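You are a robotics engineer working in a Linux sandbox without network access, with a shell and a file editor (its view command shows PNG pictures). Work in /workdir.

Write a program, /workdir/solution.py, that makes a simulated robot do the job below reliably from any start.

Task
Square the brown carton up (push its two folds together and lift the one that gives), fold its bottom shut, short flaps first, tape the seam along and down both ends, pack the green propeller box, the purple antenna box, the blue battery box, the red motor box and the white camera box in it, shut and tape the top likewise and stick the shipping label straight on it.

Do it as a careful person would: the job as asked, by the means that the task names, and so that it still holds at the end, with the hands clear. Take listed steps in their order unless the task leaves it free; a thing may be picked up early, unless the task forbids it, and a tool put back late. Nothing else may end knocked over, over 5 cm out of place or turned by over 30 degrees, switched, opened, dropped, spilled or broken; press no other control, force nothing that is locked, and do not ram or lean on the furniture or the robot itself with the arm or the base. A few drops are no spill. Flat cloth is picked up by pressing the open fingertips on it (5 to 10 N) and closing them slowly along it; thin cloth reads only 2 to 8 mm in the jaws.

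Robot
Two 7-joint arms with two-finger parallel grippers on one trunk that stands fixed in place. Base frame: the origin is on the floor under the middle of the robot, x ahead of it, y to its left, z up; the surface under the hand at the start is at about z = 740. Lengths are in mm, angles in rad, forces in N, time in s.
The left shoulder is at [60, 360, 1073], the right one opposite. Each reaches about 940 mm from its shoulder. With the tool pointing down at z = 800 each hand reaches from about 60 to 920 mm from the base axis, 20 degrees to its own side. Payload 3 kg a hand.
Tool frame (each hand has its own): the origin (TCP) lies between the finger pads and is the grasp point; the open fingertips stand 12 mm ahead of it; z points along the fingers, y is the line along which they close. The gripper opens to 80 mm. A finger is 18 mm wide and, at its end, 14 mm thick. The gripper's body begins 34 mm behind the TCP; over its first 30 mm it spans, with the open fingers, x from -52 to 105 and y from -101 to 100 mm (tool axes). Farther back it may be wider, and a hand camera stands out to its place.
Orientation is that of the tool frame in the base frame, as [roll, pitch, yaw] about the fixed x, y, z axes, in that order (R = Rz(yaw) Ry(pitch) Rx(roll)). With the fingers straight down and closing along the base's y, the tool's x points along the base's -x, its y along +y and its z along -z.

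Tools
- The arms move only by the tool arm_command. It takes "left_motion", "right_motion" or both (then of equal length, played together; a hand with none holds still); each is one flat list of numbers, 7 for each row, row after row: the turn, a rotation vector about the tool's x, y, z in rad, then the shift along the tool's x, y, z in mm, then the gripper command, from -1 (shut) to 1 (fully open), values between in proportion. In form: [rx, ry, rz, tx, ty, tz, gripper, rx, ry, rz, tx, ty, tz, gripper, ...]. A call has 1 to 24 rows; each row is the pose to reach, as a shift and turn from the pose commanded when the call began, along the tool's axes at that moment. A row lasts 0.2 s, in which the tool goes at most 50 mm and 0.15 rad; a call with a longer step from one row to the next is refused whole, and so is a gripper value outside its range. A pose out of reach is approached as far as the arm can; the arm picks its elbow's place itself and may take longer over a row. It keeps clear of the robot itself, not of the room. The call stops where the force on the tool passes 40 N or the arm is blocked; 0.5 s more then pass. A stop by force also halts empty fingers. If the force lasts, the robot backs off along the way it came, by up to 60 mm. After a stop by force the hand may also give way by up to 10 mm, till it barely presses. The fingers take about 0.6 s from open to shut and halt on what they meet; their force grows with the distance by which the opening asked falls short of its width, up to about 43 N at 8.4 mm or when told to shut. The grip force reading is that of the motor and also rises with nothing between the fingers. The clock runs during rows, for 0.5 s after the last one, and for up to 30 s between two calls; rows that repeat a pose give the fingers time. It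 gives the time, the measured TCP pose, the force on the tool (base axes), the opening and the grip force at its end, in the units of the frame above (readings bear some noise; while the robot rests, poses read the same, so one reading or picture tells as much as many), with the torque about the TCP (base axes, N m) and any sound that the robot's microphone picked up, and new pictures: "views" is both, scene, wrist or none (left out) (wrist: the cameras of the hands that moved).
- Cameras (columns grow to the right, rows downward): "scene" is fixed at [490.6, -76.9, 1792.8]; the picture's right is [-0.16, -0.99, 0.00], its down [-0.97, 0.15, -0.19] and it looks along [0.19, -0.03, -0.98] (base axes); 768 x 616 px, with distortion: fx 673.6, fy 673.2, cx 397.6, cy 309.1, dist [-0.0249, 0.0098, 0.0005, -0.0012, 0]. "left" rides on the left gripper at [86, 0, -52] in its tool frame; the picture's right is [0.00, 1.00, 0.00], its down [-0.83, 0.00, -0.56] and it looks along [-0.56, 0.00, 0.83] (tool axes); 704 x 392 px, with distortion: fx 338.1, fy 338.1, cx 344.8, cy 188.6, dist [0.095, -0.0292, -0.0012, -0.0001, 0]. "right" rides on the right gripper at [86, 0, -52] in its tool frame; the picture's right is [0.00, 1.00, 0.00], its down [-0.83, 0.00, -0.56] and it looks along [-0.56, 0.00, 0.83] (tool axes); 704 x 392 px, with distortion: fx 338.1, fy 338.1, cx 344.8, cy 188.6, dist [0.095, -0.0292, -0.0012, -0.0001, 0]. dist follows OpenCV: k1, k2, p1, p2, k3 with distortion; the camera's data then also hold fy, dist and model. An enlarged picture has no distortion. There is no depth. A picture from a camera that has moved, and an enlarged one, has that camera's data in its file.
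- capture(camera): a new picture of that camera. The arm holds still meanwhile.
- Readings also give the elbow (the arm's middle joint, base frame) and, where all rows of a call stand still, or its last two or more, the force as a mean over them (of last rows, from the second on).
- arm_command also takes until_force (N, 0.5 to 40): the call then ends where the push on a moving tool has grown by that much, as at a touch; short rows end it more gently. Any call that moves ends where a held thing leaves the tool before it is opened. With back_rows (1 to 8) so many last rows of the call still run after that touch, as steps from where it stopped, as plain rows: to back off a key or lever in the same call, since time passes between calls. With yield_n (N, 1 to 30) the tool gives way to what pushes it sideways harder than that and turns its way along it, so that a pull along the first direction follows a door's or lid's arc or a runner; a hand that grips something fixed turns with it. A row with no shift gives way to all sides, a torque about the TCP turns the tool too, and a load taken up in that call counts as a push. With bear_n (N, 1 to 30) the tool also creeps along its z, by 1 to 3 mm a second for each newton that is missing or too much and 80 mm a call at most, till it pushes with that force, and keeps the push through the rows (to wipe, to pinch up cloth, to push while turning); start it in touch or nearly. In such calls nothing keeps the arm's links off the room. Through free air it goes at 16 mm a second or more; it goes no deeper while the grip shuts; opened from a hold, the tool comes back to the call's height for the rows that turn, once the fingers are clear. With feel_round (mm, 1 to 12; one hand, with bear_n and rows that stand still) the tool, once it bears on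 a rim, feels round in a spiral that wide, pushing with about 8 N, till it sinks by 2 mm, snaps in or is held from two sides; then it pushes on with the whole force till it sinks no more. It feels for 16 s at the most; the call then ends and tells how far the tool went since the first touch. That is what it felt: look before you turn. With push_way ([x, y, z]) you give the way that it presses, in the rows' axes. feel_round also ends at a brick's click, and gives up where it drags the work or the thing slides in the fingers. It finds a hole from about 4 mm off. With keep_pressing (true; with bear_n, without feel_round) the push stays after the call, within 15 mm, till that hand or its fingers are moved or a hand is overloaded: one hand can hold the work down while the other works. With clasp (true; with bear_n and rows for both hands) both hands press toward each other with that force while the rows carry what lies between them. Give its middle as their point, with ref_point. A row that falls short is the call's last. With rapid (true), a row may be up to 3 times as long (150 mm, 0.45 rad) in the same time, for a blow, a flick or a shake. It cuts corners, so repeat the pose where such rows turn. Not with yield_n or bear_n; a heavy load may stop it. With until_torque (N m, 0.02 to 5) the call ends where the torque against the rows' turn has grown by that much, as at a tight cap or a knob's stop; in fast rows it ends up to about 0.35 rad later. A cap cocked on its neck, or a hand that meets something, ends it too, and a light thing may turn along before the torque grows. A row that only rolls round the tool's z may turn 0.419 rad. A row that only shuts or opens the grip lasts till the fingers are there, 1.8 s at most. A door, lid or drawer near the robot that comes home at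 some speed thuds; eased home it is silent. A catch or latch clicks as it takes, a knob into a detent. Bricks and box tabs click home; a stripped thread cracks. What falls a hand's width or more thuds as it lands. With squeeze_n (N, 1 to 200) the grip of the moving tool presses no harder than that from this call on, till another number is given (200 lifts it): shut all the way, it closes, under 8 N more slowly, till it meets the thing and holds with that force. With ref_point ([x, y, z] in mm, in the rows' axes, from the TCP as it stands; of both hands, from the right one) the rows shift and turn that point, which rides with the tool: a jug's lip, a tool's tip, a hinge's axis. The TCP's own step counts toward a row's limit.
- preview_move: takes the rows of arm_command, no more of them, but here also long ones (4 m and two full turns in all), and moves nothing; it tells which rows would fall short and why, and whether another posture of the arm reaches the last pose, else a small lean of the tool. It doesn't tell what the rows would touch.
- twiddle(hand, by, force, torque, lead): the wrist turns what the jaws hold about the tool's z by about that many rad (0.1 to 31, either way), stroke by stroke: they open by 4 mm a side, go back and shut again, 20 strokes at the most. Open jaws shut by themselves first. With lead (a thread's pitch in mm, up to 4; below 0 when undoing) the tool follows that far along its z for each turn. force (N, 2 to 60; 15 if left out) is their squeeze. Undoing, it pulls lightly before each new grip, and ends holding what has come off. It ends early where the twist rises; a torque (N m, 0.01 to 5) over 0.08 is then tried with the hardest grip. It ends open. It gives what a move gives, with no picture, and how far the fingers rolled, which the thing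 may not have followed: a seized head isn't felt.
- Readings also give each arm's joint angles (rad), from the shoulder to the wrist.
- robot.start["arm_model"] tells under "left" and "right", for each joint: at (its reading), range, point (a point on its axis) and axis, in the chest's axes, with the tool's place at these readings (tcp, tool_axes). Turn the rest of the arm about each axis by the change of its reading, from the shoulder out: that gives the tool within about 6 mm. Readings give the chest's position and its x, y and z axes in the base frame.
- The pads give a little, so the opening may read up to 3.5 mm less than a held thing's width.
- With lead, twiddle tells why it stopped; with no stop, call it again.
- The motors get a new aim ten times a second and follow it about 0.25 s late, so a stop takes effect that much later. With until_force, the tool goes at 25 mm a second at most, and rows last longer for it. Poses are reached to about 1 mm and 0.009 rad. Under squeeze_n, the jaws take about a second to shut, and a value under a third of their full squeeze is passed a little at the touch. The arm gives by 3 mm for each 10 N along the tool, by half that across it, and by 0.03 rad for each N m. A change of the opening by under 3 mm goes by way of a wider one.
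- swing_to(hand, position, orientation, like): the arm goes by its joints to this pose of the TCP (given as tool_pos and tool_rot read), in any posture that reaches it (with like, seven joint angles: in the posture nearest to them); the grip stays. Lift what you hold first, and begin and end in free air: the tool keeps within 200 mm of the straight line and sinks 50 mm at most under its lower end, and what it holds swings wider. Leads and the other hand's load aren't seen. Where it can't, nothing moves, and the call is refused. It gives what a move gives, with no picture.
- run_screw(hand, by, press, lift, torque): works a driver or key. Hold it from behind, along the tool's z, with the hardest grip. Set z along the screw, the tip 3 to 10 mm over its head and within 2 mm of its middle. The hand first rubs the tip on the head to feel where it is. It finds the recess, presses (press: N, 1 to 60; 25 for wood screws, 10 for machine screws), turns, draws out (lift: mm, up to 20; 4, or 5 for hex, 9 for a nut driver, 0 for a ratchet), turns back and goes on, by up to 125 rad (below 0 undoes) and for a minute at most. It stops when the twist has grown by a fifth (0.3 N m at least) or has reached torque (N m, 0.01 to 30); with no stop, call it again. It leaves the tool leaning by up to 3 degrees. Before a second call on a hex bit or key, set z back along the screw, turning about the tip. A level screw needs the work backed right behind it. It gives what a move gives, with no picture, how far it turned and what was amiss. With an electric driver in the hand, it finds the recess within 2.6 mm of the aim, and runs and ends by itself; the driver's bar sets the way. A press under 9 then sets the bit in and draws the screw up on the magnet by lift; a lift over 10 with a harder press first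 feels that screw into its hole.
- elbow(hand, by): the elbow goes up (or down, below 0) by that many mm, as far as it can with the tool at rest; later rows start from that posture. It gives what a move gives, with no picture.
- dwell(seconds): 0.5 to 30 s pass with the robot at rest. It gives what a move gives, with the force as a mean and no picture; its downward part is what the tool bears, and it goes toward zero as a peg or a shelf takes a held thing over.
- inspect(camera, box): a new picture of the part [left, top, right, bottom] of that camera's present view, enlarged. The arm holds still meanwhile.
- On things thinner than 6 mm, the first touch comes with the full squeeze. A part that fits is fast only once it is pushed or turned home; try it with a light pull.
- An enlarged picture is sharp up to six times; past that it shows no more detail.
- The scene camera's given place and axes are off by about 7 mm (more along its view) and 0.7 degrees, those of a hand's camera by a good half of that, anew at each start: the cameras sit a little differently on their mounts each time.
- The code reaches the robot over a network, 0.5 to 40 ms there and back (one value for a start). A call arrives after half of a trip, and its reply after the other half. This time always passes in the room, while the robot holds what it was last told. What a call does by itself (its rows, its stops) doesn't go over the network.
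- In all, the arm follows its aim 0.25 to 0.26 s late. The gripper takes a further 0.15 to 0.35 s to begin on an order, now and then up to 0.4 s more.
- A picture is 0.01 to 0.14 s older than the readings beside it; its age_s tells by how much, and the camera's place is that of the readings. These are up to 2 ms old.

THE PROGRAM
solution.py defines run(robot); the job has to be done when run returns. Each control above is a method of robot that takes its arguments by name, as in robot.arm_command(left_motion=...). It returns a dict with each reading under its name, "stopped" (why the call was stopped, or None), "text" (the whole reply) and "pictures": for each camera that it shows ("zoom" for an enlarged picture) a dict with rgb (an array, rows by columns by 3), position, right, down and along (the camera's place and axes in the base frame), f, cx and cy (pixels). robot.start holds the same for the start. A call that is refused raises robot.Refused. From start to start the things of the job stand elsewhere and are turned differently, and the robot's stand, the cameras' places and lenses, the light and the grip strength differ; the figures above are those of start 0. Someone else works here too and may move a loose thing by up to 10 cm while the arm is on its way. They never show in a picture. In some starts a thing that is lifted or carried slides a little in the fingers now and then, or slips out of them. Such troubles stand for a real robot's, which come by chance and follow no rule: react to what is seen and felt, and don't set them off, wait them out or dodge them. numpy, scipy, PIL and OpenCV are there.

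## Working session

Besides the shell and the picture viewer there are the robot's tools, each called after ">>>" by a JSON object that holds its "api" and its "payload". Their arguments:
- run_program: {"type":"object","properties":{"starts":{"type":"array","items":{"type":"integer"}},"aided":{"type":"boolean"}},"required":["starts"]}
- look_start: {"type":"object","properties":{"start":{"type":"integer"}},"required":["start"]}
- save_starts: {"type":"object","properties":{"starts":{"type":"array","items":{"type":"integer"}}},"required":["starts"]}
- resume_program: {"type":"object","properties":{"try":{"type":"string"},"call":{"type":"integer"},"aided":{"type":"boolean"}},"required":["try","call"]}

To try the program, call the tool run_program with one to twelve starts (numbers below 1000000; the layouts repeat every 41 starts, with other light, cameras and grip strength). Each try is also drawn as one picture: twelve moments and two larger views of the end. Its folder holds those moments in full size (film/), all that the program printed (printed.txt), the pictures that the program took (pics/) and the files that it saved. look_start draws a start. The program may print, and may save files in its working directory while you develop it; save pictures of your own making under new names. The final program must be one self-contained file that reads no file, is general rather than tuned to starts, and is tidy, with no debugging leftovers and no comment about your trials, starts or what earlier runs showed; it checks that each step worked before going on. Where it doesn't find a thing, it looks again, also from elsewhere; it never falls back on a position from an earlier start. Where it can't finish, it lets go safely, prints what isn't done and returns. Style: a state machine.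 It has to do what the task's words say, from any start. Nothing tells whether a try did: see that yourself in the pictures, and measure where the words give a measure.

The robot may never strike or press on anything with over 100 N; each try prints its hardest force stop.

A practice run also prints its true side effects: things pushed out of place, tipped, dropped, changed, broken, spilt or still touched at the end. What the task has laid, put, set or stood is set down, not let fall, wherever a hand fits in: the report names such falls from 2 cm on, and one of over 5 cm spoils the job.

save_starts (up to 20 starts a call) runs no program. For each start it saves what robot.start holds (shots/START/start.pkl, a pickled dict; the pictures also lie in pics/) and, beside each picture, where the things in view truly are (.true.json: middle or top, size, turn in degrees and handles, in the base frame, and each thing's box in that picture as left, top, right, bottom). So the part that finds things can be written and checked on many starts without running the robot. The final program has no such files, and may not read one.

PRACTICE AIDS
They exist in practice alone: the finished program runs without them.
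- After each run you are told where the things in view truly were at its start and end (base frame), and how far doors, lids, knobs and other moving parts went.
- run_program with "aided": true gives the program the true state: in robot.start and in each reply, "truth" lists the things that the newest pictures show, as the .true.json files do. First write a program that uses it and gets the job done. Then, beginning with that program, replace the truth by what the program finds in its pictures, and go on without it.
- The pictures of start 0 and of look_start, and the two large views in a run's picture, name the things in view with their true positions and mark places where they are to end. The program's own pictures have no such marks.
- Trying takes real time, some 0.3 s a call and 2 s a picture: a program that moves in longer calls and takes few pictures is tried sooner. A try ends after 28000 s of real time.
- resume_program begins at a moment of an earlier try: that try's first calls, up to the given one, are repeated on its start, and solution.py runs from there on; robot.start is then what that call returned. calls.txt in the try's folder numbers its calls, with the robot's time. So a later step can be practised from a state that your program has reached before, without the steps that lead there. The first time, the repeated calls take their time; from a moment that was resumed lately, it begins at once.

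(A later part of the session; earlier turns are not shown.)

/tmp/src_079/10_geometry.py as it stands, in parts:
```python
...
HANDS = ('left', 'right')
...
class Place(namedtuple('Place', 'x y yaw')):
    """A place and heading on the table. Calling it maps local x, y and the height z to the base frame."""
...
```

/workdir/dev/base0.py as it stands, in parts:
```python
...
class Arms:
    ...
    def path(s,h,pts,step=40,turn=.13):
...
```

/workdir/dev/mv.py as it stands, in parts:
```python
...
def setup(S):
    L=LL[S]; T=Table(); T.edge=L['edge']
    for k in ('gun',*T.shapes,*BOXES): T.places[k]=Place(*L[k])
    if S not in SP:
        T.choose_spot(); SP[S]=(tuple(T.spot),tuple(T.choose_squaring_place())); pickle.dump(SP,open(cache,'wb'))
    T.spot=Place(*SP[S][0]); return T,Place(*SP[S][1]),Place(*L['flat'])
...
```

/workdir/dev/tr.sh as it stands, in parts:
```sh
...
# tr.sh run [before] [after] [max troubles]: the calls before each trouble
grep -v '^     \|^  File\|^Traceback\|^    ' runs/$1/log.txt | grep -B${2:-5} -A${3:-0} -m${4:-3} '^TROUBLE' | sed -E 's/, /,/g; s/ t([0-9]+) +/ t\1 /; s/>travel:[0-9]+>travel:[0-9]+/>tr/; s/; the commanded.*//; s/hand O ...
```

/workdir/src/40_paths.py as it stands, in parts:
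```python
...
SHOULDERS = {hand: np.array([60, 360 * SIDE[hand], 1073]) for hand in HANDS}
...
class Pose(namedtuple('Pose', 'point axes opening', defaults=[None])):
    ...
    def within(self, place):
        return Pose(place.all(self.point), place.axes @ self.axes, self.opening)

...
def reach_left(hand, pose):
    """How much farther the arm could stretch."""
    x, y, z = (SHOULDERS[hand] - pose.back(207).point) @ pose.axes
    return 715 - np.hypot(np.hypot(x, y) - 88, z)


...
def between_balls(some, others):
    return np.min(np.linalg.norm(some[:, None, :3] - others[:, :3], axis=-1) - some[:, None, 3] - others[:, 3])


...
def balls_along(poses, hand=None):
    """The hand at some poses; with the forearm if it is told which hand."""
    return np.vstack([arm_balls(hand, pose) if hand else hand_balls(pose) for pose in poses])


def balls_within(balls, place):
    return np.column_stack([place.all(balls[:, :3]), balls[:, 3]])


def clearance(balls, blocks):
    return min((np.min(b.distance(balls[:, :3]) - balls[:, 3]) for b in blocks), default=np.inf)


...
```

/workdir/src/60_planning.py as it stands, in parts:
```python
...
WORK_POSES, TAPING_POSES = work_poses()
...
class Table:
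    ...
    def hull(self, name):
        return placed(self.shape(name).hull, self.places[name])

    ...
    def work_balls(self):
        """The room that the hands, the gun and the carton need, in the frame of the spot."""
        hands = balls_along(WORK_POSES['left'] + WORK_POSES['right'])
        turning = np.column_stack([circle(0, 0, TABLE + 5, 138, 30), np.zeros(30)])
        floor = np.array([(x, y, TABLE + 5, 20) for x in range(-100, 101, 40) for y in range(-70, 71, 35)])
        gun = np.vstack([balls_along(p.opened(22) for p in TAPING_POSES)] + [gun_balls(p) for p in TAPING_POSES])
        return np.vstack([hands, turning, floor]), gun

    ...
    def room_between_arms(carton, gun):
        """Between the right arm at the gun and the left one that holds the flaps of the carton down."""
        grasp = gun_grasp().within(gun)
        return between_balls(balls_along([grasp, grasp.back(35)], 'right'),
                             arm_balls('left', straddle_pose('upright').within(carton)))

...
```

```bash
cd /workdir; export OMP_NUM_THREADS=1; cat > /tmp/d2.py <<'E'
import sys; sys.path.insert(0,'/workdir/dev')
from mv import *
T,sq,flat=setup(35); T.gun_home=T.places['gun']; print({k:np.round(v) for k,v in T.places.items()})
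hands,gun=T.work_balls()
def sh(spot,q): 
    s=np.array([(*(SHOULDERS['right'] + out * np.array([np.sin(q),np.cos(q),0])), 58) for out in (0, 25, 50, 75)])
    return round(between_balls(balls_within(gun,spot),s))
for spot in [Place(*p) for p in ((514,-155,26),(526,-155,26),(538,-155,26),(526,-170,26),(526,-185,26),(526,-200,26),(526,-215,26),(514,-215,30),(538,-170,23),(538,-110,30),(526,-80,30),(538,-80,30),(538,-65,30))]:
    out={}
    for n in ('gun','board','feeder'):
        c=[(round(clearance(balls_along([p.within(spot)]),T.hull(n))),h[0],i) for h in HANDS for i,p in enumerate(WORK_POSES[h])]
        c.append((round(clearance(balls_within(hands[-60:],spot),T.hull(n))),'floor'))
        out[n]=min(c,key=lambda x:x[0])
    print(list(spot),out,'sh',sh(spot,.3),sh(spot,.6),sh(spot,1.1),'arms',round(T.room_between_arms(spot,T.gun_home)),'tight',round(515-max(reach_left('right',p.within(spot)) for p in TAPING_POSES + WORK_POSES['right'][-3:])))
print(len(WORK_POSES['left']))
E
python /tmp/d2.py
```

```text
{'gun': array([ 580., -412.,   -7.]), 'feeder': array([796., 166.,  29.]), 'board': array([ 807., -215.,   -8.]), 'shirts': array([635., 454.,   0.]), 'green': array([670., 161., -40.]), 'purple': array([518., 269., 152.]), 'blue': array([559.,  82., 130.]), 'red': array([633., 261.,  77.]), 'white': array([442., 144., 168.])}
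[514, -155, 26] {'gun': (5, 'r', 0), 'board': (5, 'r', 14), 'feeder': (155, 'l', 11)} sh 22 1 -21 arms -4 tight -1
[526, -155, 26] {'gun': (5, 'r', 0), 'board': (-6, 'r', 14), 'feeder': (149, 'l', 7)} sh 33 12 -11 arms -2 tight 8
[538, -155, 26] {'gun': (5, 'r', 0), 'board': (-16, 'r', 14), 'feeder': (139, 'l', 7)} sh 44 23 -1 arms 2 tight 18
[526, -170, 26] {'gun': (-5, 'r', 1), 'board': (-6, 'r', 14), 'feeder': (156, 'l', 6)} sh 37 17 -12 arms -13 tight 18
[526, -185, 26] {'gun': (-9, 'r', 1), 'board': (-3, 'r', 14), 'feeder': (162, 'l', 6)} sh 41 24 -9 arms -23 tight 21
[526, -200, 26] {'gun': (-9, 'r', 1), 'board': (2, 'r', 14), 'feeder': (168, 'l', 6)} sh 46 33 -3 arms -32 tight 19
[526, -215, 26] {'gun': (-9, 'r', 0), 'board': (9, 'r', 14), 'feeder': (175, 'l', 6)} sh 50 40 6 arms -40 tight 18
[514, -215, 30] {'gun': (-9, 'r', 0), 'board': (-5, 'r', 14), 'feeder': (190, 'l', 11)} sh 57 54 24 arms -46 tight 15
[538, -170, 23] {'gun': (-8, 'r', 1), 'board': (-1, 'r', 14), 'feeder': (132, 'l', 6)} sh 35 15 -7 arms -6 tight 3
[538, -110, 30] {'gun': (5, 'r', 0), 'board': (-34, 'r', 6), 'feeder': (116, 'l', 12)} sh 52 32 16 arms 33 tight 24
[526, -80, 30] {'gun': (6, 'r', 1), 'board': (-20, 'r', 6), 'feeder': (104, 'l', 12)} sh 43 28 9 arms 55 tight 0
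[538, -80, 30] {'gun': (8, 'r', 1), 'board': (-31, 'r', 6), 'feeder': (102, 'l', 11)} sh 54 38 20 arms 58 tight 11
[538, -65, 30] {'gun': (9, 'r', 1), 'board': (-29, 'r', 6), 'feeder': (92, 'l', 11)} sh 58 41 25 arms 71 tight 6
15
```

```bash
cd /workdir; ls runs/080_start107/film | tail -4; python - <<'E'
from PIL import Image
import glob
ims=[]
for s in (107,99,87,102):
    f=sorted(glob.glob(f'/workdir/runs/080_start{s}/film/*'))
    im=Image.open(f'/workdir/runs/080_start{s}/film.png'); print(im.size)
    w,h=im.size
    ims.append(im)
w,h=ims[0].size
ims[0].resize((w//2,h//2)).save('/tmp/a.png')
E
```

```text
08_314s.png
09_394s.png
10_463s.png
11_572s.png
(1280, 1000)
(1280, 1000)
(1280, 1000)
(1280, 1000)
```

View /tmp/a.png

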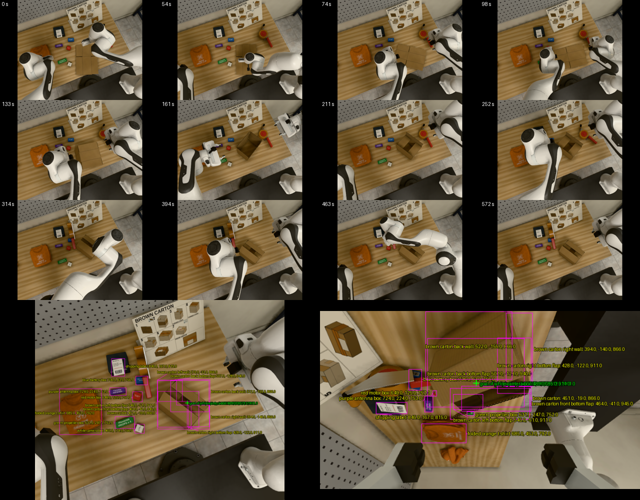

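```bash
cd /workdir; python - <<'E'
from PIL import Image
import glob
out=Image.new('RGB',(1500,420))
for i,s in enumerate((107,99,87,102)[:3]):
    f=sorted(glob.glob(f'/workdir/runs/080_start{s}/film/*'))[-1]
    im=Image.open(f); print(im.size)
    w,h=im.size
    out.paste(im.crop((int(w*.22),int(h*.08),int(w*.87),int(h*.76))).resize((500,420)),(i*500,0))
f=sorted(glob.glob(f'/workdir/runs/080_start102/film/*'))[-1]; im=Image.open(f)
o2=Image.new('RGB',(1000,840))
o2.paste(out.crop((0,0,1000,420)),(0,0)); o2.paste(out.crop((1000,0,1500,420)),(0,420)); o2.paste(im.crop((int(w*.22),int(h*.08),int(w*.87),int(h*.76))).resize((500,420)),(500,420)); o2.save('/tmp/a.png')
E
```

```text
(640, 400)
(640, 400)
(640, 400)
```

View /tmp/a.png

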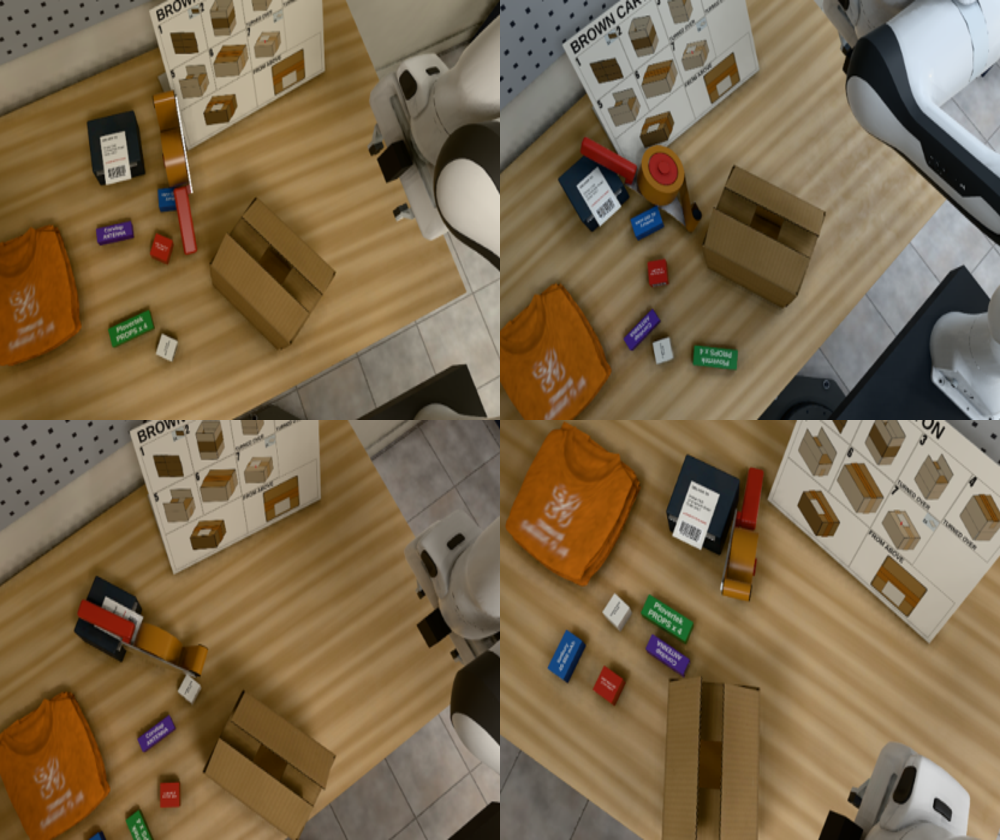

